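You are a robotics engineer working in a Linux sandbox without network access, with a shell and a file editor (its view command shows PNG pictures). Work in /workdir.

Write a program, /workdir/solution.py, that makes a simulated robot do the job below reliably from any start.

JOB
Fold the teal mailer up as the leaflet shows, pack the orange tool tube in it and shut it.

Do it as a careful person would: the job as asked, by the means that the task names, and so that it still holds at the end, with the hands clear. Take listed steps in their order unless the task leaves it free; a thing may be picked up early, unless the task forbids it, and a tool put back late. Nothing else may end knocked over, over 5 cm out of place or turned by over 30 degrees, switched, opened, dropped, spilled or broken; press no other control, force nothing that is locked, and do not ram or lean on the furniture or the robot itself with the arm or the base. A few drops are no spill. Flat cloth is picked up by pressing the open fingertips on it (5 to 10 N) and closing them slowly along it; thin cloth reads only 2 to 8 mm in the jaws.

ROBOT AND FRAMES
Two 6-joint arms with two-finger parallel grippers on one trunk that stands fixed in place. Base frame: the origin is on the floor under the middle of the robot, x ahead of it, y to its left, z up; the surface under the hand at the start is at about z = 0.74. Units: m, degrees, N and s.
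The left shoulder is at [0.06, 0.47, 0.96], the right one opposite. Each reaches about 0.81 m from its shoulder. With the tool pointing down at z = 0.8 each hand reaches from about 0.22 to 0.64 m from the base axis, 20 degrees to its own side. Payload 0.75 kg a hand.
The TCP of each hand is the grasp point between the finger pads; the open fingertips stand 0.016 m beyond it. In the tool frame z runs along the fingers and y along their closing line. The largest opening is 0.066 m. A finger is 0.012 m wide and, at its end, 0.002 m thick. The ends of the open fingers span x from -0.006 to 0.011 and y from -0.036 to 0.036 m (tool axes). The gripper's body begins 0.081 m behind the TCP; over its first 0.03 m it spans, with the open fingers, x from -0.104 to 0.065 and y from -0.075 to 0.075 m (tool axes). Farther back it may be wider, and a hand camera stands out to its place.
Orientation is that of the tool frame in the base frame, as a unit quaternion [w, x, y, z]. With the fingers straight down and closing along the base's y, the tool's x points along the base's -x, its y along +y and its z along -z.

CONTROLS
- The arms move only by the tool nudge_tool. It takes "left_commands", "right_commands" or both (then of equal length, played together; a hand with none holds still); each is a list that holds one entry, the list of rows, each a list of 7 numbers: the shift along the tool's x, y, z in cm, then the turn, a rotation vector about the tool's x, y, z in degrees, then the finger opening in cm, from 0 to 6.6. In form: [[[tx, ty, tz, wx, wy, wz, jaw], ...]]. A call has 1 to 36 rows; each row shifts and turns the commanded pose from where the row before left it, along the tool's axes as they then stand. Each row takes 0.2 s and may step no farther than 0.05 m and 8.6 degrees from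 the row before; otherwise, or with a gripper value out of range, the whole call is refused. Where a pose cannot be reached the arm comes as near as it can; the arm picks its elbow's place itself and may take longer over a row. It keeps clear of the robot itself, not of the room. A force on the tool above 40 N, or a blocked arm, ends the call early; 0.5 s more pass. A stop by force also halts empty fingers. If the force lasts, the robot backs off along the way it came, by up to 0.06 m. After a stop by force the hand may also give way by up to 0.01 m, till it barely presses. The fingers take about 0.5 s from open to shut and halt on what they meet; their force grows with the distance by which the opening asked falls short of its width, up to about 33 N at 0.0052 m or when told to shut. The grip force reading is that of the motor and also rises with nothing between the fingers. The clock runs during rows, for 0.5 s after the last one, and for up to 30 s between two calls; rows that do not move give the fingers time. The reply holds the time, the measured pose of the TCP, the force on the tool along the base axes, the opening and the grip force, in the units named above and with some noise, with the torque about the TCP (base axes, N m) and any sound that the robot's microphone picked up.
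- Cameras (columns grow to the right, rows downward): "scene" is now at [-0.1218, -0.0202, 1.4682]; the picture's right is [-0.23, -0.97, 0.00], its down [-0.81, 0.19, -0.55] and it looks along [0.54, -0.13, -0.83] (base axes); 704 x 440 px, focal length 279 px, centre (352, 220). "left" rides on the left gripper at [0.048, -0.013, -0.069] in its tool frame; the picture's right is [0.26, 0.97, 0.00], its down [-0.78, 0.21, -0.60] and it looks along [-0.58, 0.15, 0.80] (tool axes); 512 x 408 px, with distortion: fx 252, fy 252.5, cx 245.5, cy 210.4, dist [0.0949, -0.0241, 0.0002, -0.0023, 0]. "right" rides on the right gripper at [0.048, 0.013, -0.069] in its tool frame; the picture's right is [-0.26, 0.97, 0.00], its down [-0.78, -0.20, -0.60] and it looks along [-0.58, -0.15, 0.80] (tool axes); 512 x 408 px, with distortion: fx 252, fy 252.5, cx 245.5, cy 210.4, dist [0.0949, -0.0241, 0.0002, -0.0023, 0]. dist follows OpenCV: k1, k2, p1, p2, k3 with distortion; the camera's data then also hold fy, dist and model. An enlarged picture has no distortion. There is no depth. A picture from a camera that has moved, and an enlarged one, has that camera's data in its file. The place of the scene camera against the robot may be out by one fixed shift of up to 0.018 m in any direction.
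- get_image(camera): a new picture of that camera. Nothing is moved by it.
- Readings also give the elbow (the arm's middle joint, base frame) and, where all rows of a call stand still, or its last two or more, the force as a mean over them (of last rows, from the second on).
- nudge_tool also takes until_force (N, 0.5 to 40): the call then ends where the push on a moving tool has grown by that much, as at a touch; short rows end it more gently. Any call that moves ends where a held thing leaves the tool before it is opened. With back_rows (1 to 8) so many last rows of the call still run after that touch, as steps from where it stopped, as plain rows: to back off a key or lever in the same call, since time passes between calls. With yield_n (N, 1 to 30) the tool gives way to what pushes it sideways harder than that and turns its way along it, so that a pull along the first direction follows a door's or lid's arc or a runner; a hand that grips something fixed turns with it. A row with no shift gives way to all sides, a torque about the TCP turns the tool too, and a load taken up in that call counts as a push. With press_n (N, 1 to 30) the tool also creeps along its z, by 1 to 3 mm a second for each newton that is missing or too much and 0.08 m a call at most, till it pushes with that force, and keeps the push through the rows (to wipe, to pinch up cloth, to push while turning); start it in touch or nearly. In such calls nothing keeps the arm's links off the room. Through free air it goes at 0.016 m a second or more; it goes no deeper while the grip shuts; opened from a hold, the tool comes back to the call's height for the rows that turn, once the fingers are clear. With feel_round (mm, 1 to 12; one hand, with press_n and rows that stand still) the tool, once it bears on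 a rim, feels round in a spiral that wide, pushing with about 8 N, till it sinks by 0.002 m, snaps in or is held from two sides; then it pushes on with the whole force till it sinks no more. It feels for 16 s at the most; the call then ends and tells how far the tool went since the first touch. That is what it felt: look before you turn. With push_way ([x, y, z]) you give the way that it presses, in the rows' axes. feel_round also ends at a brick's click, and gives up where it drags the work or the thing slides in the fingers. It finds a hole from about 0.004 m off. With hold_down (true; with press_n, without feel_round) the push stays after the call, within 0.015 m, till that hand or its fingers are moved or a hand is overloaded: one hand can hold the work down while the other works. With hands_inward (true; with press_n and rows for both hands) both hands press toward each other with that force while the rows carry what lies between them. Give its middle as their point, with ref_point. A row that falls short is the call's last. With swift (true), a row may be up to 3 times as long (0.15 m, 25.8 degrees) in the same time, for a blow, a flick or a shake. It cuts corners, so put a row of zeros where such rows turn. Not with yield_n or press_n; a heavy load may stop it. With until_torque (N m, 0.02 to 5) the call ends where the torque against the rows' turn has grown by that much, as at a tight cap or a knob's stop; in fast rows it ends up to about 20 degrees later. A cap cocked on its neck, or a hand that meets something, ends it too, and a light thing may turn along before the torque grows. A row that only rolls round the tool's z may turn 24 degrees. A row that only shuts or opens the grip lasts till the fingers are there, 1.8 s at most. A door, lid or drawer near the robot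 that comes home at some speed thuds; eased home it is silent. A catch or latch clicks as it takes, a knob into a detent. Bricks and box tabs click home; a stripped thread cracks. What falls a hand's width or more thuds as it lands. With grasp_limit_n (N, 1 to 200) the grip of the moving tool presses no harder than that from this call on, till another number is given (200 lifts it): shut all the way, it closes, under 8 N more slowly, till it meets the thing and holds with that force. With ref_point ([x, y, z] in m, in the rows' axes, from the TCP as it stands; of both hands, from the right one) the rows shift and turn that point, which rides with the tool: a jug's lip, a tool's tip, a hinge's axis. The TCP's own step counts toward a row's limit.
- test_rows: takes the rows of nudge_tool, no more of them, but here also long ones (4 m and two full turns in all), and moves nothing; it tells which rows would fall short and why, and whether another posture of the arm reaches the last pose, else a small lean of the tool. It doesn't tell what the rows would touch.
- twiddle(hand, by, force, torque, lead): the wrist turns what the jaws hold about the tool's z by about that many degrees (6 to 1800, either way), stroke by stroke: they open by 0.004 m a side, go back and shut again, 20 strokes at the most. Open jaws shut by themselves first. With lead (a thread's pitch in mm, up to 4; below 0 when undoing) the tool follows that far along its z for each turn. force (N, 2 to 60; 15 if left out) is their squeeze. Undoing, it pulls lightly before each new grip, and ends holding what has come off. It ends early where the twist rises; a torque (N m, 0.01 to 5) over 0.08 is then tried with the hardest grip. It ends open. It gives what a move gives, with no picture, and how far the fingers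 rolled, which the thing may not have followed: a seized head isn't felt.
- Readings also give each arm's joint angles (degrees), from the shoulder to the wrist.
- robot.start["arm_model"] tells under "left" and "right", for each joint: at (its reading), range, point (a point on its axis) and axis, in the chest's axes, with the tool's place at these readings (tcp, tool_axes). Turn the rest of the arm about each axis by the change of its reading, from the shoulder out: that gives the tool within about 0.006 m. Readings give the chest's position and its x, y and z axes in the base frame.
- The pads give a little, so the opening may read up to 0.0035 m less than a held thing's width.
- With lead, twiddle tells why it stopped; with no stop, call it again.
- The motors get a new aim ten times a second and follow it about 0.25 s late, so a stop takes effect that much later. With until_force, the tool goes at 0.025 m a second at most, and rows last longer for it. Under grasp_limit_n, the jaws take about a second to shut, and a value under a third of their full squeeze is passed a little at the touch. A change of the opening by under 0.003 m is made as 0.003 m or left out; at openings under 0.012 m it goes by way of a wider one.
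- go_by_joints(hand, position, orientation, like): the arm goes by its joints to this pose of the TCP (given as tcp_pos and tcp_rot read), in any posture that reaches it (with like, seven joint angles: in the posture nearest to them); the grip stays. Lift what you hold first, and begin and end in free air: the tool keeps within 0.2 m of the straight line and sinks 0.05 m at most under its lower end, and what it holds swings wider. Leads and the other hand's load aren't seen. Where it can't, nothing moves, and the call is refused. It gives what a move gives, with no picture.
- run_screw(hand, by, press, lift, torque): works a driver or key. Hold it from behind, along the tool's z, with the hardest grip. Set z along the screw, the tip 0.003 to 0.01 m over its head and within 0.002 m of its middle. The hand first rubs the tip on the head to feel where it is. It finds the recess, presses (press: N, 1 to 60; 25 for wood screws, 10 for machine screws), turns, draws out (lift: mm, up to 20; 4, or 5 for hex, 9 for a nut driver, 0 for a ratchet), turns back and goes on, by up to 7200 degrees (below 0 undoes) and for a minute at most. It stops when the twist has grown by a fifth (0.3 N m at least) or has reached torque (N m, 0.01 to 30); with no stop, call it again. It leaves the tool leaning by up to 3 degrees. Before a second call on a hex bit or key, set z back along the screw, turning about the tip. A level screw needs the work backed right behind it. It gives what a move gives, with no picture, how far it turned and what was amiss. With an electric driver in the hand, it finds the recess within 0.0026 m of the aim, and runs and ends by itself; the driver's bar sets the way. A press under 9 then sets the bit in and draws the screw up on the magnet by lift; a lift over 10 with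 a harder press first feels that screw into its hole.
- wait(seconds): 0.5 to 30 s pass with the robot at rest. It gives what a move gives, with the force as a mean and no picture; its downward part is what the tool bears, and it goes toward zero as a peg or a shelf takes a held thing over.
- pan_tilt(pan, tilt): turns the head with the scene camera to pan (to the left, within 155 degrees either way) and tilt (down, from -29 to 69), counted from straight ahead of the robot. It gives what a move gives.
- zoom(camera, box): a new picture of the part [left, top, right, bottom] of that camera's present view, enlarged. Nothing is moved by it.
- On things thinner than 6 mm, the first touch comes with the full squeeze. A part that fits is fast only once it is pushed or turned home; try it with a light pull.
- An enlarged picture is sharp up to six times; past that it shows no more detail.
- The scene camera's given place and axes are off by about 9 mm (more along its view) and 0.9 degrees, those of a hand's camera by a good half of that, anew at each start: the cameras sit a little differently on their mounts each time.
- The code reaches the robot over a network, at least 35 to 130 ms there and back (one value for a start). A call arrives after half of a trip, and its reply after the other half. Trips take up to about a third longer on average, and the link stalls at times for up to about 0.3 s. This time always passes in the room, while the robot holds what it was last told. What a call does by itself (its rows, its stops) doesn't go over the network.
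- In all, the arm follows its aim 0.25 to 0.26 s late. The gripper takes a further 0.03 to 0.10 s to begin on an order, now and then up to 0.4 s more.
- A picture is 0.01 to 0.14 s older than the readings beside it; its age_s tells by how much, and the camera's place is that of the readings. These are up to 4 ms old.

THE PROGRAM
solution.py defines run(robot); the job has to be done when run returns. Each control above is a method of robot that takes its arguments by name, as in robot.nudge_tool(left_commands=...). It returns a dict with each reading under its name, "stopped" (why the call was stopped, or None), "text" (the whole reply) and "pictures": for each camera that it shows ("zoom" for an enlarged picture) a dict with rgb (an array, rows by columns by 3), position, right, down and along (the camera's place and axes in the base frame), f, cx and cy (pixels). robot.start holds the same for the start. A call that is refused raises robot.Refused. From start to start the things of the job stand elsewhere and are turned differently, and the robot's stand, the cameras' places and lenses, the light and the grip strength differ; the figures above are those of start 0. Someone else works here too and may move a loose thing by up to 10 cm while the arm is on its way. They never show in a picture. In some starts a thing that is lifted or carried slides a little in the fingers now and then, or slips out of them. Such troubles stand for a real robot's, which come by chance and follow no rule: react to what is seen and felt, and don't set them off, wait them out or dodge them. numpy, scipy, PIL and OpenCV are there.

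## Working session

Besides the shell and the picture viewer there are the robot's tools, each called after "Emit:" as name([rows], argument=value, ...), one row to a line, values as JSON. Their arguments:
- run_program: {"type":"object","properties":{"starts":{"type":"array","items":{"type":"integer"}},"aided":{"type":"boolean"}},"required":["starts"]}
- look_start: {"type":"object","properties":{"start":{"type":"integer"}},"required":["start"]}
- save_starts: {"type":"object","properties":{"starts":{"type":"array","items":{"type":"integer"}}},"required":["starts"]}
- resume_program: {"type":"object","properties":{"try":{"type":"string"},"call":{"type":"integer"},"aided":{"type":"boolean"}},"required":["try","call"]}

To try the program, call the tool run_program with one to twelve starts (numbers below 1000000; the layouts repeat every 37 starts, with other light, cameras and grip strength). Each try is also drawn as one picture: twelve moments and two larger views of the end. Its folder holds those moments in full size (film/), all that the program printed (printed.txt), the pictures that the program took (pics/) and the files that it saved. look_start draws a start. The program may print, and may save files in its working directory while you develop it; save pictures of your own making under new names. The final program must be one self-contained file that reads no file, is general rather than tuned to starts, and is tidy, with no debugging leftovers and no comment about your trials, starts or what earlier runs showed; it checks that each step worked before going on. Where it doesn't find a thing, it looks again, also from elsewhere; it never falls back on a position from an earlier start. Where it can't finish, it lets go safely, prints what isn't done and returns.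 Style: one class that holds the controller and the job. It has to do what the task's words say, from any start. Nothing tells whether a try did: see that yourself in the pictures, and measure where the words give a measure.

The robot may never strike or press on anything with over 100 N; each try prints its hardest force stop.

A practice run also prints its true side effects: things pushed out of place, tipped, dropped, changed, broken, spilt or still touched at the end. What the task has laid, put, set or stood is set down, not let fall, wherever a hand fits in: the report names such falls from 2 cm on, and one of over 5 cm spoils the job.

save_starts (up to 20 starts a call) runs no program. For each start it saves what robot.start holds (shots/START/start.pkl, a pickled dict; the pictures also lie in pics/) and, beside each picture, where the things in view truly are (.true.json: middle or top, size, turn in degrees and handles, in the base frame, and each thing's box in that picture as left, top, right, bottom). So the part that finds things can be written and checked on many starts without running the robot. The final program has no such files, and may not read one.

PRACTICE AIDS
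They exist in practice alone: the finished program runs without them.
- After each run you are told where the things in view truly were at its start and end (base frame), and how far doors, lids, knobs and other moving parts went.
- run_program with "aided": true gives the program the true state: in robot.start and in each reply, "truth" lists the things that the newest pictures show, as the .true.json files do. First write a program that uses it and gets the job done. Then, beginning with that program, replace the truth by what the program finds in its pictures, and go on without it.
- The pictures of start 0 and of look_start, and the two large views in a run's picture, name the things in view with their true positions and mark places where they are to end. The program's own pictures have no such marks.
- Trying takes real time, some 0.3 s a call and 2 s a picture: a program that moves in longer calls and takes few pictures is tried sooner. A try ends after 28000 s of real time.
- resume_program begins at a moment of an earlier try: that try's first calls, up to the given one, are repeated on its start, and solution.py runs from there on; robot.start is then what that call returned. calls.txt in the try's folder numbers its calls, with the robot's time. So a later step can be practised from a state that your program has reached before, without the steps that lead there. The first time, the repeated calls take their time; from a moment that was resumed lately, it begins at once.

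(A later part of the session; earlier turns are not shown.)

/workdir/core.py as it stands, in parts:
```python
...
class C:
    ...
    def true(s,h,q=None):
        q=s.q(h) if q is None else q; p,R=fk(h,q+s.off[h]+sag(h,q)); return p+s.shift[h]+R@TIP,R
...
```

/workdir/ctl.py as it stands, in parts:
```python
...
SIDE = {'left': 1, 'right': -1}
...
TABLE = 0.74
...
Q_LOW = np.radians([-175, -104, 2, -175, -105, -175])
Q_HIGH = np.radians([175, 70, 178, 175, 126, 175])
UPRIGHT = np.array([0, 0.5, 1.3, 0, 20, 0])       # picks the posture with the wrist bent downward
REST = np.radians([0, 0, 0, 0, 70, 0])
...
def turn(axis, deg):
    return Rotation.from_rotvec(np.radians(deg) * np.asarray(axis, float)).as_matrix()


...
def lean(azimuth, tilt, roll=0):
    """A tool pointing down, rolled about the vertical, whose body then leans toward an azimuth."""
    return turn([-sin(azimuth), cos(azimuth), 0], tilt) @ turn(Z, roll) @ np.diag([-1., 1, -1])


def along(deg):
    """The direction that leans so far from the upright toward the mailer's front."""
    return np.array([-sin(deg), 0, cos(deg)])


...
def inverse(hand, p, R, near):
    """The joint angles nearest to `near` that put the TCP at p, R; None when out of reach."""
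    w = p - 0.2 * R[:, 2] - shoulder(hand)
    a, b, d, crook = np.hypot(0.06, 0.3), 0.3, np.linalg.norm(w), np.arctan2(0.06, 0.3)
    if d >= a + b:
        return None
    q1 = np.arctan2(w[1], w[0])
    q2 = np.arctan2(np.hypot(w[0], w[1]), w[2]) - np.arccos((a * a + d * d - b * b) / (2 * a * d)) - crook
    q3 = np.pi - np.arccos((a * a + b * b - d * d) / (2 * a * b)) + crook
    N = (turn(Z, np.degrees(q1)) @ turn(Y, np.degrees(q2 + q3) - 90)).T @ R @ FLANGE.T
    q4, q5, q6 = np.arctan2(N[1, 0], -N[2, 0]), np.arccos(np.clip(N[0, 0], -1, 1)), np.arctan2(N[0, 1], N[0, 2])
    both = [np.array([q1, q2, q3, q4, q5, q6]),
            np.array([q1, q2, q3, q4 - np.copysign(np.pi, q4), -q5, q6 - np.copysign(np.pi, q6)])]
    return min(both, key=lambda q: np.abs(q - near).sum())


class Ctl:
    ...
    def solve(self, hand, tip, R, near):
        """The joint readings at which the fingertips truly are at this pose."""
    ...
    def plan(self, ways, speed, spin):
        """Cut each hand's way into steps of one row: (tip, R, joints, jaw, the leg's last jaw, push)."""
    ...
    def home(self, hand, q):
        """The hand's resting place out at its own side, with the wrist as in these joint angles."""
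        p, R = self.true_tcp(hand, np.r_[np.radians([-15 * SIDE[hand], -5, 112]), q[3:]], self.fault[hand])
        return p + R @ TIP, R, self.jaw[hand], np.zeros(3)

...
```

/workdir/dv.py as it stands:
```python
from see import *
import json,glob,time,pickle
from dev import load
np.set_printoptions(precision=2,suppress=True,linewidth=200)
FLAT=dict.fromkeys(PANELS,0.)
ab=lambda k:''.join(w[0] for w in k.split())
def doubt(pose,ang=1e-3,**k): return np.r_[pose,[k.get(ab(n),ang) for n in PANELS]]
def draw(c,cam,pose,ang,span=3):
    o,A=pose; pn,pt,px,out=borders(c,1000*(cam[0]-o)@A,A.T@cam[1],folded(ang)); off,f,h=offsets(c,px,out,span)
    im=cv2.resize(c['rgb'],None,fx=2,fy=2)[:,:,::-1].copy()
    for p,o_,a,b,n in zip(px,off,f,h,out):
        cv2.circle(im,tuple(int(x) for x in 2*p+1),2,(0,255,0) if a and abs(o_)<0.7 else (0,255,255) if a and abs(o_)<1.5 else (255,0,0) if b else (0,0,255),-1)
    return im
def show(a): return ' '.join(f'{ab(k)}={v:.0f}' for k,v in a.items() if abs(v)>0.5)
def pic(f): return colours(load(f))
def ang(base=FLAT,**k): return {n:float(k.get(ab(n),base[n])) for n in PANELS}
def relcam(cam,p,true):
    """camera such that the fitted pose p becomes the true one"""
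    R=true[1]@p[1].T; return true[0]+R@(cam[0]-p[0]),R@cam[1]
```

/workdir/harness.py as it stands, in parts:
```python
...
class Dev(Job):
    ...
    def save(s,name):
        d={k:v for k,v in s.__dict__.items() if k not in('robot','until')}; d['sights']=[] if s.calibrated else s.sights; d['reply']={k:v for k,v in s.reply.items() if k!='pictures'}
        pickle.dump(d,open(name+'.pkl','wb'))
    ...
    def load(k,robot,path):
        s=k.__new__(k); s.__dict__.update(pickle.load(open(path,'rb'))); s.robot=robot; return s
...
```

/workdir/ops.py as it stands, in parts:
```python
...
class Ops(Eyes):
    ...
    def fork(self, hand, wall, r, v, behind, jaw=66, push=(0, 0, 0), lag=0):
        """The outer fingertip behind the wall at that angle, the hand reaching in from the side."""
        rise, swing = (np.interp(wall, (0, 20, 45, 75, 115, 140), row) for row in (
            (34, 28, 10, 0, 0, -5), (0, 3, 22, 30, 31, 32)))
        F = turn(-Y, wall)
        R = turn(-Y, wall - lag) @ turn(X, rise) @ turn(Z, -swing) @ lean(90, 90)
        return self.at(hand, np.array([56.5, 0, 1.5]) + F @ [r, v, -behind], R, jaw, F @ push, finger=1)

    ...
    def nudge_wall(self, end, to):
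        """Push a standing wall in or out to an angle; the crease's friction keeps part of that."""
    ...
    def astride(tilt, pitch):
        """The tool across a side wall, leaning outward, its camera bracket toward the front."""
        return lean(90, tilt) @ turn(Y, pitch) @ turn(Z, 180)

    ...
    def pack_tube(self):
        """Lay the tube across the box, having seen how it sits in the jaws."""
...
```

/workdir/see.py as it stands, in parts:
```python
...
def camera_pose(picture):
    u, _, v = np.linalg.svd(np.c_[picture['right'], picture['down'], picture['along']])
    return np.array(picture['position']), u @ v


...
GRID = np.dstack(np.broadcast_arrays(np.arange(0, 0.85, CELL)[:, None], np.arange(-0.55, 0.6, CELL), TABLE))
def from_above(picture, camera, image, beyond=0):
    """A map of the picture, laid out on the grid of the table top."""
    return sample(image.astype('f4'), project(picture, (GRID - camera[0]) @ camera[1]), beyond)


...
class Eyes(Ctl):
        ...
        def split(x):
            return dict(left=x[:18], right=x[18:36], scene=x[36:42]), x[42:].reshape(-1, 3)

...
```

```bash
cd /workdir && for s in 1 2 4 7; do echo == $s; cut -c1-150 runs/057_start$s/log.txt | awk '!/^#[0-9]+ [0-9]+s (slid|adjust)/ || c++<6' | head -48; done
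```

```text
== 1
#18 26s adjust 8.0 8.0 0.3 lerr[ 2 -1 -7] rerr[ 3 -4 -9]
#18 26s adjust 8.0 8.0 0.3 lerr[ 2 -1 -7] rerr[ 3 -4 -9]
#18 26s adjust 8.0 8.0 0.3 lerr[ 2 -1 -7] rerr[ 3 -4 -9]
#19 26s bench 308.0 642.0 100.0 lerr[ 2 -1 -7] rerr[ 3 -4 -9]
#21 26s tube 477.0 239.0 -22.0 73.0 true 469 235 -21 z13 t0 lerr[ 2 -1 -7] rerr[ 3 -4 -9]
#21 26s STEP put the tube aside  lerr[ 2 -1 -7] rerr[ 3 -4 -9]
#24 34s tube 477.0 239.0 -22.0 56.9 true 469 235 -21 z13 t0 rerr[ 4 -5 -8]
#27 39s took 26.6 |  | M[-5  0  0] -0 t0 lerr[ 4 -2  4] rerr[ 5 -5 -8]
#35 50s look 364 -17 -3 sh0.93 n300 M[-5  0 -1] -0 t0 |
#36 50s tube 489.0 416.0 8.0 67.4 true 479 409 8 z13 t0 rerr[ 5 -5 -7]
#36 50s STEP slide the mailer  rerr[ 5 -5 -7]
#40 62s look 364 -17 -3 sh0.91 n245 M[-5  0 -1] -0 t0 |
#43 67s slid 4.1 113.5 5.7 4.3 118.5 5.2 lerr[ 4 -1  3] rerr[ 4 -4  2]
#44 68s slid 2.0 114.9 5.7 3.8 117.2 5.2 rerr[ 4 -2  2]
#45 69s slid 1.7 115.3 5.6 4.1 117.0 5.1 rerr[ 4 -2  2]
#49 75s look 359 -1 0 sh0.93 n300 M[-4  1  0] -0 t0 |
#50 75s tube 489.0 416.0 8.0 66.6 true 479 409 8 z13 t0
#50 75s STEP measure the arms 
#86 135s look 361 -1 0 sh0.92 n299 M[-6  1  0] -0 t0 |
#87 135s tube 489.0 413.0 8.0 64.9 true 479 409 8 z13 t0
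#87 135s STEP raise the back wall 
#90 147s look 361 -0 0 sh0.93 n236 M[-6  0  0] -0 t0 |
#93 150s look 361 -1 0 sh0.92 n258 M[-6  1 -1] -0 t0 |
#98 160s pry 0.9 -1.1 |  | M[-6  0  0] -1 t0 lerr[4 0 2]
#100 164s pried  | lbe=6 | M[-5 -1  0] -1 t0 lerr[-4 -8  1]
#103 168s look 362 -3 -1 sh0.91 n270 M[-6  1 -1] 0 t0 | lbe=6
#106 174s look 362 -4 -1 sh0.91 n312 M[-7  0  0] 0 t0 | lbe=6
#107 174s tube 489.0 413.0 8.0 65.2 true 479 409 8 z13 t0 rerr[ -1   4 -14]
#107 174s STEP raise the back wall  rerr[ -1   4 -14]
#110 181s look 361 -4 -1 sh0.91 n250 M[-6  0  0] 0 t0 | lbe=6
#113 184s look 361 -4 -1 sh0.90 n269 M[-6  0 -1] 0 t0 | lbe=6
#118 192s pry 0.9 -1.7 | lbe=7 | M[-6 -1  0] -1 t0
#120 195s pried  | lbe=47 | M[-6 -1  0] -1 t0 lerr[-6 -7 -1]
#123 199s look 362 -6 -2 sh0.93 n280 M[-7  1 -1] 0 t0 | lbe=21
#127 207s under 97.2 95.0 1.6 | lbe=35 | M[-7  1  0] 0 t0 lerr[ 3  6 -1]
#129 211s up 92.6 95.8 20.9 | bw=30 lbe=30 | M[-7  1  0] 0 t0 lerr[ 7  7 -5]
#132 214s in 101.0 81.1 2.3 | bw=12 lbe=27 | M[-7  0  0] 0 t0 lerr[ 3  5 -4]
#139 222s arc 78.9 72.9 45.6 | bw=69 lbe=22 | M[-6 -1  0] -1 t0 lerr[ 0 -3  7]
#141 224s grip 78.8 73.8 45.5 2.6 | bw=64 lbe=22 | M[-6  0  0] -1 t0 lerr[ 1 -2  7]
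#146 233s alone 55.0 74.6 50.5 | bw=92 lbe=22 | M[-7  0  0] -1 t0 lerr[-7 -2  7]
#149 238s look 370 -6 -3 sh0.03 n6 M[-21  96  41] 13 t46 | bw=124? lbe=-33(15)
== 2
#18 26s adjust 8.0 8.0 0.2 lerr[  8 -11   5] rerr[ 6 -8 -5]
#18 26s adjust 8.0 8.0 0.2 lerr[  8 -11   5] rerr[ 6 -8 -5]
#18 26s adjust 8.0 8.0 0.2 lerr[  8 -11   5] rerr[ 6 -8 -5]
#19 26s bench 212.0 564.0 100.0 lerr[  8 -11   5] rerr[ 6 -8 -5]
#21 26s tube 429.0 128.0 176.0 35.9 true 431 122 177 z15 t1 lerr[  8 -11   5] rerr[ 6 -8 -5]
#21 26s STEP put the tube aside  lerr[  8 -11   5] rerr[ 6 -8 -5]
#24 35s tube 429.0 128.0 176.0 48.6 true 431 122 177 z15 t1 lerr[ 1 -2  4] rerr[ 9 -9 -3]
#27 40s took 25.6 |  | M[ 5 -1  1] -0 t0 rerr[ 9 -9 -3]
#35 52s look 251 -17 -22 sh0.90 n231 M[ 5 -1  1] -0 t0 |
#36 52s tube 492.0 416.0 -150.0 22.4 true 494 406 -153 z13 t0 lerr[3 1 0] rerr[ 9 -9 -3]
#38 52s tube 240.0 266.0 -82.0 8.8 true 494 406 -153 z13 t0 lerr[3 1 0] rerr[ 9 -9 -3]
#40 52s tube 486.0 413.0 -150.0 22.7 true 494 406 -153 z13 t0 lerr[3 1 0] rerr[ 9 -9 -3]
#42 52s tube 675.0 -85.0 -96.0 6.6 true 494 406 -153 z13 t0 lerr[3 1 0] rerr[ 9 -9 -3]
#44 52s tube 591.0 -523.0 -178.0 12.2 true 494 406 -153 z13 t0 lerr[3 1 0] rerr[ 9 -9 -3]
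== 4
#18 26s adjust 8.0 8.0 0.3 lerr[  1 -10   1] rerr[ 5 -4 -5]
#18 26s adjust 8.0 8.0 0.3 lerr[  1 -10   1] rerr[ 5 -4 -5]
#18 26s adjust 8.0 8.0 0.3 lerr[  1 -10   1] rerr[ 5 -4 -5]
#19 26s bench 105.5 711.0 98.8 lerr[  1 -10   1] rerr[ 5 -4 -5]
#21 26s tube 582.0 8.0 170.0 46.3 true 588 7 170 z13 t0 lerr[  1 -10   1] rerr[ 5 -4 -5]
#21 26s STEP put the tube aside  lerr[  1 -10   1] rerr[ 5 -4 -5]
#24 36s tube 660.0 164.0 -178.0 2.7 true 588 7 170 z13 t0 rerr[ 7 -5 -4]
#27 43s look 333 -161 -9 sh0.90 n277 M[5 4 0] 0 t0 |
#28 43s tube 585.0 8.0 170.0 44.8 true 588 7 170 z13 t0 lerr[ 2 -1 -7]
#28 43s STEP put the tube aside  lerr[ 2 -1 -7]
#31 49s tube 666.0 164.0 178.0 5.0 true 588 7 170 z13 t0
#34 56s look 333 -161 -9 sh0.90 n277 M[5 4 0] 0 t0 |
#35 56s tube 582.0 8.0 170.0 44.4 true 588 7 170 z13 t0 lerr[ 3 -1 -6]
#35 56s STEP put the tube aside  lerr[ 3 -1 -6]
#38 62s tube 660.0 164.0 -178.0 3.4 true 588 7 170 z13 t0
#41 69s look 333 -161 -9 sh0.90 n277 M[5 4 0] 0 t0 |
#42 69s tube 582.0 8.0 170.0 45.3 true 588 7 170 z13 t0 lerr[ 2 -1 -3]
#42 69s STEP put the tube aside  lerr[ 2 -1 -3]
#45 75s tube 660.0 164.0 178.0 4.1 true 588 7 170 z13 t0
#48 82s look 333 -161 -9 sh0.90 n277 M[5 4 0] 0 t0 |
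#49 82s tube 585.0 8.0 170.0 44.5 true 588 7 170 z13 t0 lerr[ 2 -1 -6]
#49 82s STEP put the tube aside  lerr[ 2 -1 -6]
#52 88s tube 681.0 155.0 -174.0 3.4 true 588 7 170 z13 t0 lerr[ 2 -1  3]
#55 95s look 333 -161 -9 sh0.90 n277 M[5 4 0] 0 t0 |
#56 95s tube 582.0 8.0 170.0 44.4 true 588 7 170 z13 t0 lerr[ 0 -2 -7]
#56 95s STEP put the tube aside  lerr[ 0 -2 -7]
== 7
#18 26s adjust 8.0 8.0 0.3 lerr[-1  3 -4] rerr[0 1 4]
#18 26s adjust 8.0 8.0 0.3 lerr[-1  3 -4] rerr[0 1 4]
#18 26s adjust 8.0 8.0 0.3 lerr[-1  3 -4] rerr[0 1 4]
#19 26s bench 257.0 624.0 100.0 lerr[-1  3 -4] rerr[0 1 4]
#21 26s tube 522.0 200.0 26.0 53.5 true 518 199 27 z13 t0 lerr[-1  3 -4] rerr[0 1 4]
#21 26s STEP put the tube aside  lerr[-1  3 -4] rerr[0 1 4]
#24 35s tube 522.0 200.0 26.0 58.4 true 518 199 27 z13 t0 rerr[2 1 7]
#27 40s took 25.6 |  | M[-2  2  0] -0 t0 rerr[2 2 7]
#35 53s look 403 -85 -37 sh0.93 n306 M[-2  2  0] -0 t0 |
#36 53s tube 489.0 413.0 56.0 65.7 true 485 408 57 z13 t0 rerr[3 2 6]
#36 53s STEP slide the mailer  rerr[3 2 6]
#40 64s look 403 -85 -37 sh0.91 n242 M[-2  2  0] -0 t0 |
#43 73s slid 6.6 118.0 5.8 -4.1 113.3 6.4 lerr[7 3 3] rerr[-4  2  3]
#44 74s slid 4.7 117.8 5.8 -0.8 113.3 6.3 lerr[5 3 3] rerr[-1  2  3]
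#45 75s slid -1.5 112.9 6.5 0.4 113.1 6.2 lerr[-1 -2  4] rerr[0 2 3]
#49 82s look 355 -0 -7 sh0.90 n296 M[-1  2  0] 0 t0 |
#50 82s tube 489.0 413.0 56.0 65.6 true 485 408 57 z13 t0
#50 82s STEP slide the mailer 
#54 89s look 355 -0 -7 sh0.88 n242 M[-1  2  0] 0 t0 |
#61 100s look 350 0 -5 sh0.89 n295 M[0 2 0] -0 t0 |
#62 100s tube 489.0 413.0 56.0 65.9 true 485 408 57 z13 t0
#62 100s STEP slide the mailer 
#66 106s look 350 0 -5 sh0.89 n243 M[0 2 0] -0 t0 |
#73 118s look 348 1 -3 sh0.89 n294 M[0 2 0] 0 t0 |
#74 118s tube 489.0 413.0 56.0 66.0 true 485 408 57 z13 t0
#74 118s STEP slide the mailer 
#78 124s look 348 1 -3 sh0.88 n242 M[0 2 0] 0 t0 |
#85 136s look 345 2 -2 sh0.91 n297 M[0 2 0] 0 t0 |
#86 136s tube 489.0 413.0 56.0 65.6 true 485 408 57 z13 t0
#86 136s STEP measure the arms 
#122 196s look 345 2 -2 sh0.91 n295 M[0 2 1] 0 t0 |
#123 196s tube 489.0 413.0 56.0 64.6 true 485 408 57 z13 t0
#123 196s STEP raise the back wall 
#126 208s look 345 2 -2 sh0.93 n238 M[0 2 1] 0 t0 |
#129 211s look 345 2 -2 sh0.92 n257 M[0 2 0] 0 t0 |
#134 221s pry 1.4 -1.0 |  | M[0 0 0] -1 t0
#136 224s pried  | lbe=37 | M[0 0 0] -1 t0
#139 228s look 345 1 -3 sh0.92 n281 M[ 0  1 -1] -0 t0 | lbe=14
#143 237s under 97.8 95.0 1.7 | lbe=34 | M[0 1 0] -0 t0 lerr[ 3  6 -1]
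#145 240s up 91.6 95.6 20.2 | bw=30 lbe=22 | M[0 1 0] -0 t0 lerr[ 6  7 -5]
#148 244s in 101.4 81.5 3.5 | bw=13 lbe=28 | M[0 1 0] -0 t0 lerr[ 3  5 -3]
#155 252s arc 78.6 74.3 41.3 | bw=64 lbe=16 | M[0 1 0] -0 t0
#157 253s grip 75.6 74.5 42.3 2.5 | bw=64 lbe=16 | M[-1  1  0] -0 t0 lerr[-2 -1  4]
#162 263s alone 52.9 75.5 46.8 | bw=92 lbe=9 | M[-4  3  0] -1 t0 lerr[-10  -2   3]
#165 268s look 349 31 -9 sh0.11 n29 M[-22  53  41] 14 t45 | bw=120? lbe=-9(12) lo=-5(0) rbe=-7?
```

```bash
cd /workdir && ls runs/057_start2/pics | grep png | tail -12 | tr '\n' ' '; ls runs/057_start4/pics | grep png | sed -n 12,20p | tr '\n' ' '; ls runs/057_start7/pics | grep png | tail -8 | tr '\n' ' '; cat mont.py
```

```text
029_zoom.png 032_zoom.png 043_zoom.png 044_zoom.png 045_zoom.png 046_zoom.png 047_zoom.png 048_zoom.png 049_zoom.png 050_zoom.png 051_zoom.png 052_zoom.png 021_zoom.png 022_zoom.png 024_zoom.png 025_zoom.png 029_zoom.png 033_zoom.png 034_zoom.png 038_zoom.png 042_zoom.png 172_zoom.png 174_zoom.png 177_zoom.png 185_zoom.png 187_zoom.png 192_zoom.png 196_zoom.png 197_scene.png import sys
from PIL import Image, ImageDraw
def mont(files, cols=2, out='/workdir/m.png', scale=1.0):
    ims=[Image.open(f).convert('RGB') for f in files]
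    ims=[i.resize((int(i.width*scale),int(i.height*scale)),Image.LANCZOS) if scale!=1 else i for i in ims]
    w=max(i.width for i in ims); h=max(i.height for i in ims)
    rows=(len(ims)+cols-1)//cols
    W=Image.new('RGB',(w*cols,h*rows))
    for k,i in enumerate(ims):
        W.paste(i,((k%cols)*w,(k//cols)*h))
        d=ImageDraw.Draw(W); d.rectangle([(k%cols)*w,(k//cols)*h,(k%cols)*w+110,(k//cols)*h+12],fill=(0,0,0)); d.text(((k%cols)*w+2,(k//cols)*h),files[k].split('/')[-1],fill=(255,255,0))
    W.save(out)
if __name__=='__main__':
    mont(sys.argv[3:],int(sys.argv[1]),scale=float(sys.argv[2]))
```

```bash
cd /workdir && cat > pv.py <<'E'
"""pv.py COLS SCALE run:call,call,... -> m.png (pictures by call number; last picture at or before that call)"""
import sys,glob,os
from PIL import Image,ImageDraw
def files(run):
    d=glob.glob(f'/workdir/runs/{run}*')[0]; C=[l.split() for l in open(d+'/calls.txt')]
    N=[int(c[0]) for c in C if c[3] in('zoom','get_image')]
    F=sorted(f for f in glob.glob(d+'/pics/*.png') if not os.path.basename(f).startswith('000'))
    if len(F)>len(N):
        Z=[f for f in F if 'zoom' in f]; NZ=[int(c[0]) for c in C if c[3]=='zoom']; return dict(zip(NZ[-len(Z):],Z))
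    return dict(zip(N[-len(F):],F))
def path(run,n): F=files(run); return F[max(k for k in F if k<=n)]
if __name__=='__main__':
    cols,sc=int(sys.argv[1]),float(sys.argv[2]); L=[]
    for a in sys.argv[3:]:
        run,ns=a.split(':')
        for n in ns.split(','):
            i=Image.open(path(run,int(n))).convert('RGB'); i=i.resize((int(704*sc),int(440*sc)),Image.LANCZOS); d=ImageDraw.Draw(i); d.rectangle([0,0,110,11],fill=(0,0,0)); d.text((2,0),f'{run} {n}',fill=(255,255,0)); L.append(i)
    w,h=L[0].size; W=Image.new('RGB',(w*cols,h*-(-len(L)//cols)))
    for k,i in enumerate(L): W.paste(i,(k%cols*w,k//cols*h))
    W.save('/workdir/m.png')
E
python - <<'E'
import sys; sys.path.insert(0,'/workdir')
import pv
F=pv.files('057_start2'); print(len(F),list(F.items())[:3],list(F.items())[-1])
E
grep -c zoom runs/057_start2/calls.txt; ls runs/057_start2/pics | grep -c zoom.png; python pv.py 3 0.62 057_start2:21,36 057_start4:24 057_start7:157,162,165
```

```text
24 [(4, '/workdir/runs/057_start2/pics/004_scene.png'), (5, '/workdir/runs/057_start2/pics/005_zoom.png'), (9, '/workdir/runs/057_start2/pics/010_left.png')] (44, '/workdir/runs/057_start2/pics/052_zoom.png')
17
17
```

View /workdir/m.png

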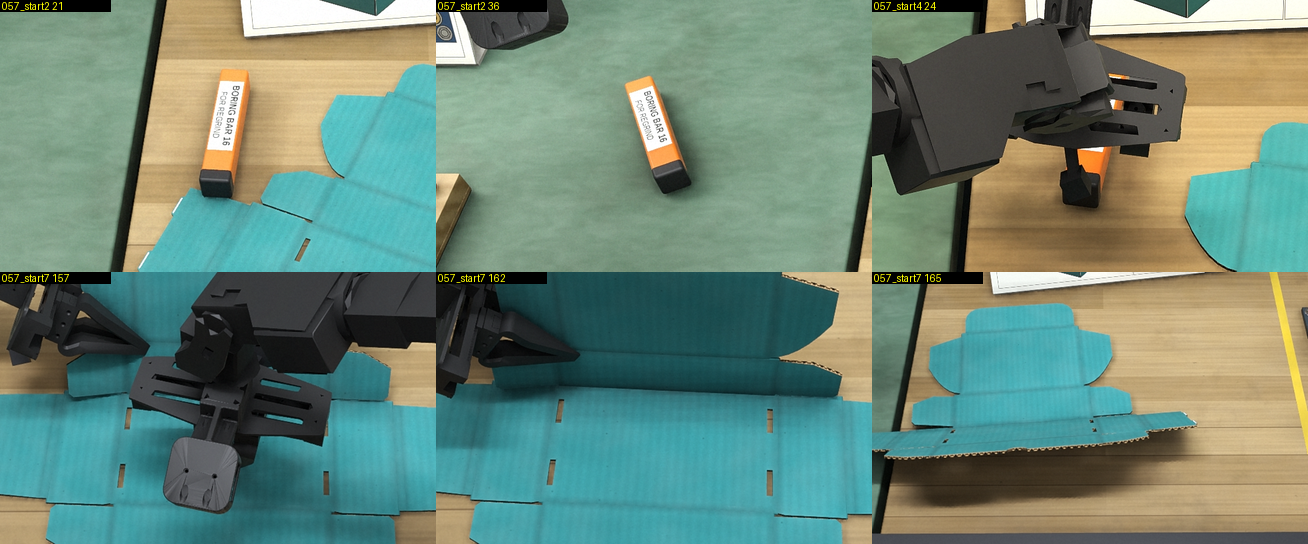

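```bash
cd /workdir && cat > v9.py <<'E'
from dv import *
import pv
def stats(p,lab):
    rgb=p['rgb'].astype('f4'); h,s,v=cv2.split(cv2.cvtColor(rgb/255,cv2.COLOR_RGB2HSV)); f=(rgb[...,0]-rgb[...,1])/(rgb[...,0]+10)
    return h,s,v,f
for st in range(20):
    p=load(f'shots/{st}/pics/000_scene.png'); T=json.load(open(glob.glob(f'shots/{st}/pics/*scene*.true.json')[0])); T=T if isinstance(T,list) else T['things']
    t=[x for x in T if 'tube' in x['name']][0]; l,u,r,b=t['box']; h,s,v,f=stats(p,0); cam=camera_pose(p)
    F=from_above(p,cam,f); H=from_above(p,cam,h); S=from_above(p,cam,s); m=(GRID[...,0]>.3)&(GRID[...,0]<.55)&(abs(GRID[...,1])<.2)&(H>25)&(H<50)&(S>.25)
    box=(slice(u,b),slice(l,r)); k=np.argsort(-f[box].ravel())[:25]
    print(st,'tube f %.2f s %.2f h %.0f'%tuple(np.median(a[box].ravel()[k]) for a in(f,s,h)),'| wood f %.2f %.2f s %.2f %.2f h %.0f'%(*np.percentile(F[m],[50,95]),*np.percentile(S[m],[50,95]),np.median(H[m])),end='   ||' if st%2==0 else '\n')
p=load(pv.path('057_start2',36)); h,s,v,f=stats(p,0); m=f>.25; print(m.sum(),[np.percentile(a[m],[10,50,90]) for a in(f,s,h,v)]); m=(v>.85)&(s<.3); print(m.sum(),[np.percentile(a[m],[10,50,90]) for a in(f,s,v)])
E
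OMP_NUM_THREADS=1 python v9.py
```

```text
0 tube f 0.51 s 0.89 h 23 | wood f 0.14 0.24 s 0.42 0.60 h 39   ||1 tube f 0.58 s 1.00 h 22 | wood f 0.14 0.17 s 0.44 0.61 h 39
2 tube f 0.38 s 0.74 h 27 | wood f 0.13 0.19 s 0.38 0.46 h 39   ||3 tube f 0.50 s 0.84 h 21 | wood f 0.18 0.20 s 0.45 0.53 h 35
4 tube f 0.33 s 0.70 h 30 | wood f 0.15 0.18 s 0.43 0.65 h 38   ||5 tube f 0.49 s 0.87 h 24 | wood f 0.14 0.16 s 0.39 0.58 h 38
6 tube f 0.57 s 0.95 h 21 | wood f 0.23 0.27 s 0.49 0.57 h 31   ||7 tube f 0.51 s 0.87 h 23 | wood f 0.13 0.15 s 0.37 0.40 h 38
8 tube f 0.55 s 0.95 h 22 | wood f 0.14 0.23 s 0.39 0.56 h 37   ||9 tube f 0.57 s 0.93 h 21 | wood f 0.18 0.21 s 0.45 0.69 h 35
10 tube f 0.34 s 0.69 h 29 | wood f 0.14 0.22 s 0.42 0.58 h 38   ||11 tube f 0.57 s 0.96 h 22 | wood f 0.15 0.26 s 0.41 0.52 h 37
12 tube f 0.48 s 0.87 h 24 | wood f 0.16 0.21 s 0.45 0.58 h 37   ||13 tube f 0.53 s 0.95 h 23 | wood f 0.14 0.16 s 0.42 0.50 h 39
14 tube f 0.53 s 0.90 h 22 | wood f 0.13 0.17 s 0.33 0.40 h 35   ||15 tube f 0.43 s 0.80 h 26 | wood f 0.12 0.15 s 0.35 0.41 h 38
16 tube f 0.56 s 0.98 h 23 | wood f 0.16 0.22 s 0.45 0.53 h 37   ||17 tube f 0.52 s 0.96 h 24 | wood f 0.14 0.16 s 0.40 0.45 h 38
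18 tube f 0.54 s 0.93 h 22 | wood f 0.15 0.22 s 0.41 0.51 h 36   ||19 tube f 0.56 s 0.95 h 22 | wood f 0.14 0.32 s 0.37 0.70 h 35
2638 [array([0.26, 0.33, 0.4 ]), array([0.55, 0.66, 0.76]), array([25.4 , 28.24, 32.19]), array([0.63, 0.98, 1.  ])]
6903 [array([-0.01,  0.  ,  0.01]), array([0.  , 0.01, 0.06]), array([0.97, 1.  , 1.  ])]
```

```bash
cd /workdir && cat > dry.py <<'E'
"""kinematic dry run: joint margins of each op over poses and faults"""
from harness import *
import ctl,inspect,collections
ctl.Q_LOW[:]=-9; ctl.Q_HIGH[:]=9
class Null:
    Refused=KeyError
    def wait(s,**k): pass
class Dry(Job):
    def __init__(s,x,y,h,fault):
        s.fault=fault; s.origin=np.array([x,y,TABLE]); s.axes=turn(Z,h); s.end=1; s.angles=dict(FLAT); s.robot=Null(); s.jaw={k:0 for k in SIDE}; s.push={k:0*Z for k in SIDE}; s.goal={}; s.rec=[]; s.w=2.5
        for k in SIDE: s.jump(k,s.home(k,REST))
    def log(s,h,q):
        f=[x.function for x in inspect.stack(0)[2:7] if x.function not in('move','reach','follow','leave','approach','let_go','carry','hold_down','jump')][0]; s.rec.append((f,h,np.degrees(q)))
    def jump(s,h,way,near=UPRIGHT): s.goal[h]=(*way[:2],s.solve(h,*way[:2],near)); s.log(h,[s.goal[h][2]])
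    def move(s,ways,speed=150,hold=0,spin=33,**k):
        for h,st in s.plan(ways,max(speed,150),spin).items(): s.log(h,[s.goal[h][2]]+[a[2] for a in st]); s.goal[h]=st[-1][:3]; s.jaw[h]=st[-1][4]; s.push[h]=st[-1][5]
    def joints(s,h): return s.goal[h][2]
    def width(s,h): return s.w if s.jaw[h]<1 else s.jaw[h]
    def note(s,*a,**k): pass
    def look(s,*c):
        for n in c:
            if 'ear' in n: s.angles[n]=15
            elif 'wall' in n: s.angles[n]=145
            else: s.angles[n+' inner']=12
    def spot_tube(s,near,*a,**k): return near,s.axes
def ops_(s,name):
    if name=='pack': s.w=25; s.tube=np.array([.49,np.random.choice([.35,.41]),.74]),turn(Z,np.random.uniform(0,360)); return s.pack_tube()
    a=name.split()
    if a[0]=='nudge': s.angles[a[1]+' wall']=int(a[2]); return s.nudge_wall(a[1],int(a[3]))
    if a[0]=='fold_ear': s.angles[f'{a[1]} {a[2]} ear']=-25
    getattr(s,a[0])(*a[1:])
def test(name,xs,ys,n=14,hh=4):
    rng=np.random.default_rng(1); W=collections.defaultdict(list); bad=[]
    for i in range(n):
        x,y,h=xs[i%2],ys[i//2%2],hh*(1 if i//4%2 else -1); s=Dry(x,y,h,{k:rng.normal(size=18)*ARM_DOUBT*0.8 for k in SIDE})
        try: ops_(s,name)
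        except RuntimeError as e: bad.append((x,y,h,s.rec[-1][0],str(e)[4:9]))
        for f,hand,q in s.rec: W[f,hand].append([q[:,2].min(),abs(q[:,3]).max(),abs(q[:,5]).max(),q[:,4].min(),q[:,4].max(),abs(np.diff(q,axis=0)).max() if len(q)>1 else 0,q[:,1].max(),x,y,h])
    t=''
    for k,v in W.items():
        v=np.array(v); c=[('q3',0,v[:,0].argmin(),v[:,0].min()<30),('q4',1,v[:,1].argmax(),v[:,1].max()>168),('q6',2,v[:,2].argmax(),v[:,2].max()>168),('q5',3,v[:,3].argmin(),v[:,3].min()<-100),('q5',4,v[:,4].argmax(),v[:,4].max()>120),('step',5,v[:,5].argmax(),v[:,5].max()>30),('q2',6,v[:,6].argmax(),v[:,6].max()>66)]
        e=' '.join(f'{n_}={v[i,j]:.0f}@{v[i,7]:.2f},{v[i,8]:.2f},{v[i,9]:.0f}' for n_,j,i,b in c if b)
        if e: t+=f'\n    {k[0]} {k[1]}: {e}'
    print(name,f'BAD {len(bad)} {bad[:3]}' if bad else 'ok',t)
if __name__=='__main__':
    A=sys.argv[1:]
    for name,xs,ys in [('fold_wall back',(.27,.37),(-.02,.02)),('fold_wall front',(.41,.43),(-.02,.02))]+[(n,(.375,.395),(-.025,.055)) for n in ('nudge back 91 70','nudge front 91 70','nudge back 80 100','nudge front 80 100','fold_ear left back','fold_ear left front','fold_ear right back','fold_ear right front','fold_side left','fold_side right','fold_wing left','fold_wing right','pack','shut_lid')]:
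        if not A or any(a in name for a in A): test(name,xs,ys,8)
E
time OMP_NUM_THREADS=1 python dry.py 2>&1 | cut -c1-200
```

```text
fold_wall back ok 
    tip_wall left: q6=180@0.37,0.02,-4 step=354@0.37,0.02,-4
    press_wall right: q3=27@0.37,0.02,4 q2=68@0.37,0.02,4
fold_wall front ok 
nudge back 91 70 ok 
nudge front 91 70 ok 
nudge back 80 100 ok 
nudge front 80 100 ok 
fold_ear left back ok 
fold_ear left front ok 
fold_ear right back ok 
fold_ear right front ok 
fold_side left ok 
    hold right: q6=175@0.38,0.06,-4
    roll_side left: q4=171@0.38,-0.03,-4
    latch_side left: q4=171@0.38,-0.03,-4
    fold_side right: q6=179@0.38,0.06,-4
fold_side right ok 
    pry right: q4=171@0.40,0.06,4
    roll_side right: q4=175@0.40,0.06,4
    latch_side right: q4=175@0.40,0.06,4
    fold_side left: q6=170@0.38,-0.03,4
fold_wing left BAD 1 [(0.395, 0.055, 4, 'fold_wing', 'right')] 
    fold_wing right: q3=26@0.40,0.06,4
fold_wing right ok 
pack ok 
shut_lid ok 
    fold_tuck left: step=88@0.38,0.06,-4
    lead_lid left: q3=25@0.40,-0.03,-4
real	0m2.338s
user	0m2.240s
sys	0m0.057s
```

```bash
cd /workdir && cat > t21.py <<'E'
from dry import *
z={k:np.zeros(18) for k in SIDE}
D=lambda s,h,w,near:np.degrees(s.solve(h,*w[:2],near)).round().astype(int)
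for x in(.28,.32,.36):
    s=Dry(x,0,0,z); print(x,[D(s,'left',s.fork('left',a,43,77,1.5,0,lag=np.interp(a,(55,80,100,140),(-5,-8,-4,8))),-UPRIGHT)[3:].tolist() for a in(62,82,95,108,122,135)])
s=Dry(.42,0,0,z); s.end=-1; print('front',[D(s,'left',s.fork('left',a,43,77,1.5,0,lag=np.interp(a,(55,80,100,140),(-5,-8,-4,8))),-UPRIGHT)[3:].tolist() for a in(62,82,95,108,122,135)])
for y in(0,.045):
    s=Dry(.385,y,0,z)
    print(y,'hold',[(l,D(s,'right',s.at('right',(-10,30,3),lean(*l)),UPRIGHT)[2:].tolist()) for l in((131,24,89),(131,24,80),(125,24,80))])
    print(y,'roll',[(p,D(s,'right',s.at('right',(-26,90,19),s.astride(4,p)),-UPRIGHT)[2:].tolist()) for p in(6,10,14)])
    print(y,'tuck',[D(s,'left',s.at('left',np.array([56.5,20,54.7])+109.3*Z+33*along(a),turn(-Y,t)@lean(90,32,-90)),UPRIGHT)[2:].tolist() for a,t in((0,0),(15,20),(40,45),(70,65),(105,76))])
E
python t21.py
```

```text
0.28 [[80, -55, -55], [70, -48, -28], [57, -46, -9], [44, -47, 9], [33, -51, 25], [25, -54, 39]]
0.32 [[86, -56, -61], [78, -48, -35], [66, -45, -16], [52, -46, 2], [41, -48, 20], [33, -50, 35]]
0.36 [[92, -58, -68], [85, -49, -42], [74, -45, -24], [61, -44, -4], [49, -46, 14], [41, -47, 30]]
front [[55, -52, 7], [73, -48, -29], [84, -51, -47], [92, -56, -62], [97, -60, -75], [100, -63, -86]]
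0 hold [((131, 24, 89), [95, -7, 21, 150]), ((131, 24, 80), [95, -7, 21, 141]), ((125, 24, 80), [95, 1, 21, 133])]
0 roll [(6, [85, -171, -55, 44]), (10, [82, -168, -60, 41]), (14, [79, -166, -65, 39])]
0 tuck [[67, -27, 60, 58], [85, -14, 35, 57], [103, 67, 13, -13], [112, 129, 33, -69], [114, 139, 49, -75]]
0.045 hold [((131, 24, 89), [84, -8, 27, 154]), ((131, 24, 80), [84, -8, 27, 144]), ((125, 24, 80), [84, -2, 27, 138])]
0.045 roll [(6, [74, -172, -61, 48]), (10, [70, -169, -65, 46]), (14, [66, -166, -70, 44])]
0.045 tuck [[77, -30, 58, 64], [95, -20, 33, 66], [112, 81, 9, -25], [121, -41, -35, 103], [123, 145, 52, -81]]
```

```bash
cd /workdir && sed -i "s/q\[:,1\].max(),x,y,h\])/q[:,1].max(),x,y,h,abs(q[:,4]).min()])/; s/('q2',6,v\[:,6\].argmax(),v\[:,6\].max()>66)\]/('q2',6,v[:,6].argmax(),v[:,6].max()>66),('|q5|',10,v[:,10].argmin(),v[:,10].min()<14)]/; s/(-.025,.055)/(-.006,.048)/" dry.py && OMP_NUM_THREADS=1 python dry.py 2>&1 | cut -c1-200 | grep -v 'ok $' ; cat > t21.py <<'E'
from dry import *
z={k:np.zeros(18) for k in SIDE}
D=lambda s,h,w,near:np.degrees(s.solve(h,*w[:2],near)).round().astype(int)
for x,e in((.28,1),(.32,1),(.36,1),(.42,-1)):
    s=Dry(x,0,0,z); s.end=e; way = lambda a, v, behind=2, r=42, jaw=66: s.fork('left', a, r, v, behind, jaw, lag=min(a / 4, 5, 16 - a / 3))
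    print(x,[D(s,'left',way(*a),-UPRIGHT)[3:].tolist() for a in((0,200,-60,38),(0,165,-14,38),(0,89,-1,38),(10,88),(20,88),(30,88),(42,88),(55,76))])
E
python t21.py
```

```text
    tip_wall left: q6=180@0.37,0.02,-4 step=354@0.37,0.02,-4
    press_wall right: q3=27@0.37,0.02,4 q2=68@0.37,0.02,4
    hold right: q6=175@0.38,0.05,-4
    roll_side left: q4=171@0.38,-0.01,-4
    latch_side left: q4=171@0.38,-0.01,-4
    fold_side right: q6=178@0.38,0.05,-4
    pry right: q4=171@0.40,0.05,4
    roll_side right: q4=175@0.40,0.05,4
    latch_side right: q4=175@0.40,0.05,4
    fold_side left: q6=168@0.38,-0.01,4
fold_wing left BAD 1 [(0.395, 0.048, 4, 'fold_wing', 'right')] 
    fold_tuck left: step=75@0.40,0.05,-4 |q5|=3@0.40,0.05,-4
0.28 [[94, -52, -129], [85, -49, -122], [79, -44, -126], [72, -46, -113], [66, -48, -101], [71, -56, -93], [79, -61, -81], [78, -57, -64]]
0.32 [[-80, 54, 45], [92, -50, -129], [87, -45, -134], [80, -46, -121], [73, -48, -108], [78, -56, -99], [85, -61, -87], [84, -58, -70]]
0.36 [[-76, 56, 40], [-82, 52, 44], [-85, 47, 38], [87, -47, -128], [81, -48, -115], [84, -56, -106], [90, -62, -94], [90, -59, -77]]
0.42 [[86, -50, 59], [74, -49, 68], [67, -44, 64], [69, -48, 57], [72, -52, 49], [62, -56, 48], [53, -56, 38], [55, -51, 16]]
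```

```bash
cd /workdir && cat > t21.py <<'E'
from dry import *
z={k:np.zeros(18) for k in SIDE}
for name,x in [('fold_wall back',.31),('fold_wall front',.42)]+[(n,.385) for n in ('nudge back 91 70','nudge front 91 70','fold_ear left back','fold_ear left front','fold_side left','fold_wing left','pack','shut_lid')]:
    np.random.seed(0); s=Dry(x,0,0,z); ops_(s,name); print(name,[(f[:9],h[0],*q[0,3:].round().astype(int).tolist()) for f,h,q in s.rec[2:] if len(q)==1])
E
python t21.py > a.txt; sed -i 's/return min(both, key=lambda q: np.abs(q - near).sum())/return min(both, key=lambda q: np.linalg.norm(q - near))/' ctl.py; python t21.py > b.txt; diff a.txt b.txt; OMP_NUM_THREADS=1 python dry.py wall 2>&1 | cut -c1-200
```

```text
fold_wall back ok 
    press_wall right: q3=27@0.37,0.02,4 q2=68@0.37,0.02,4
fold_wall front ok 
```

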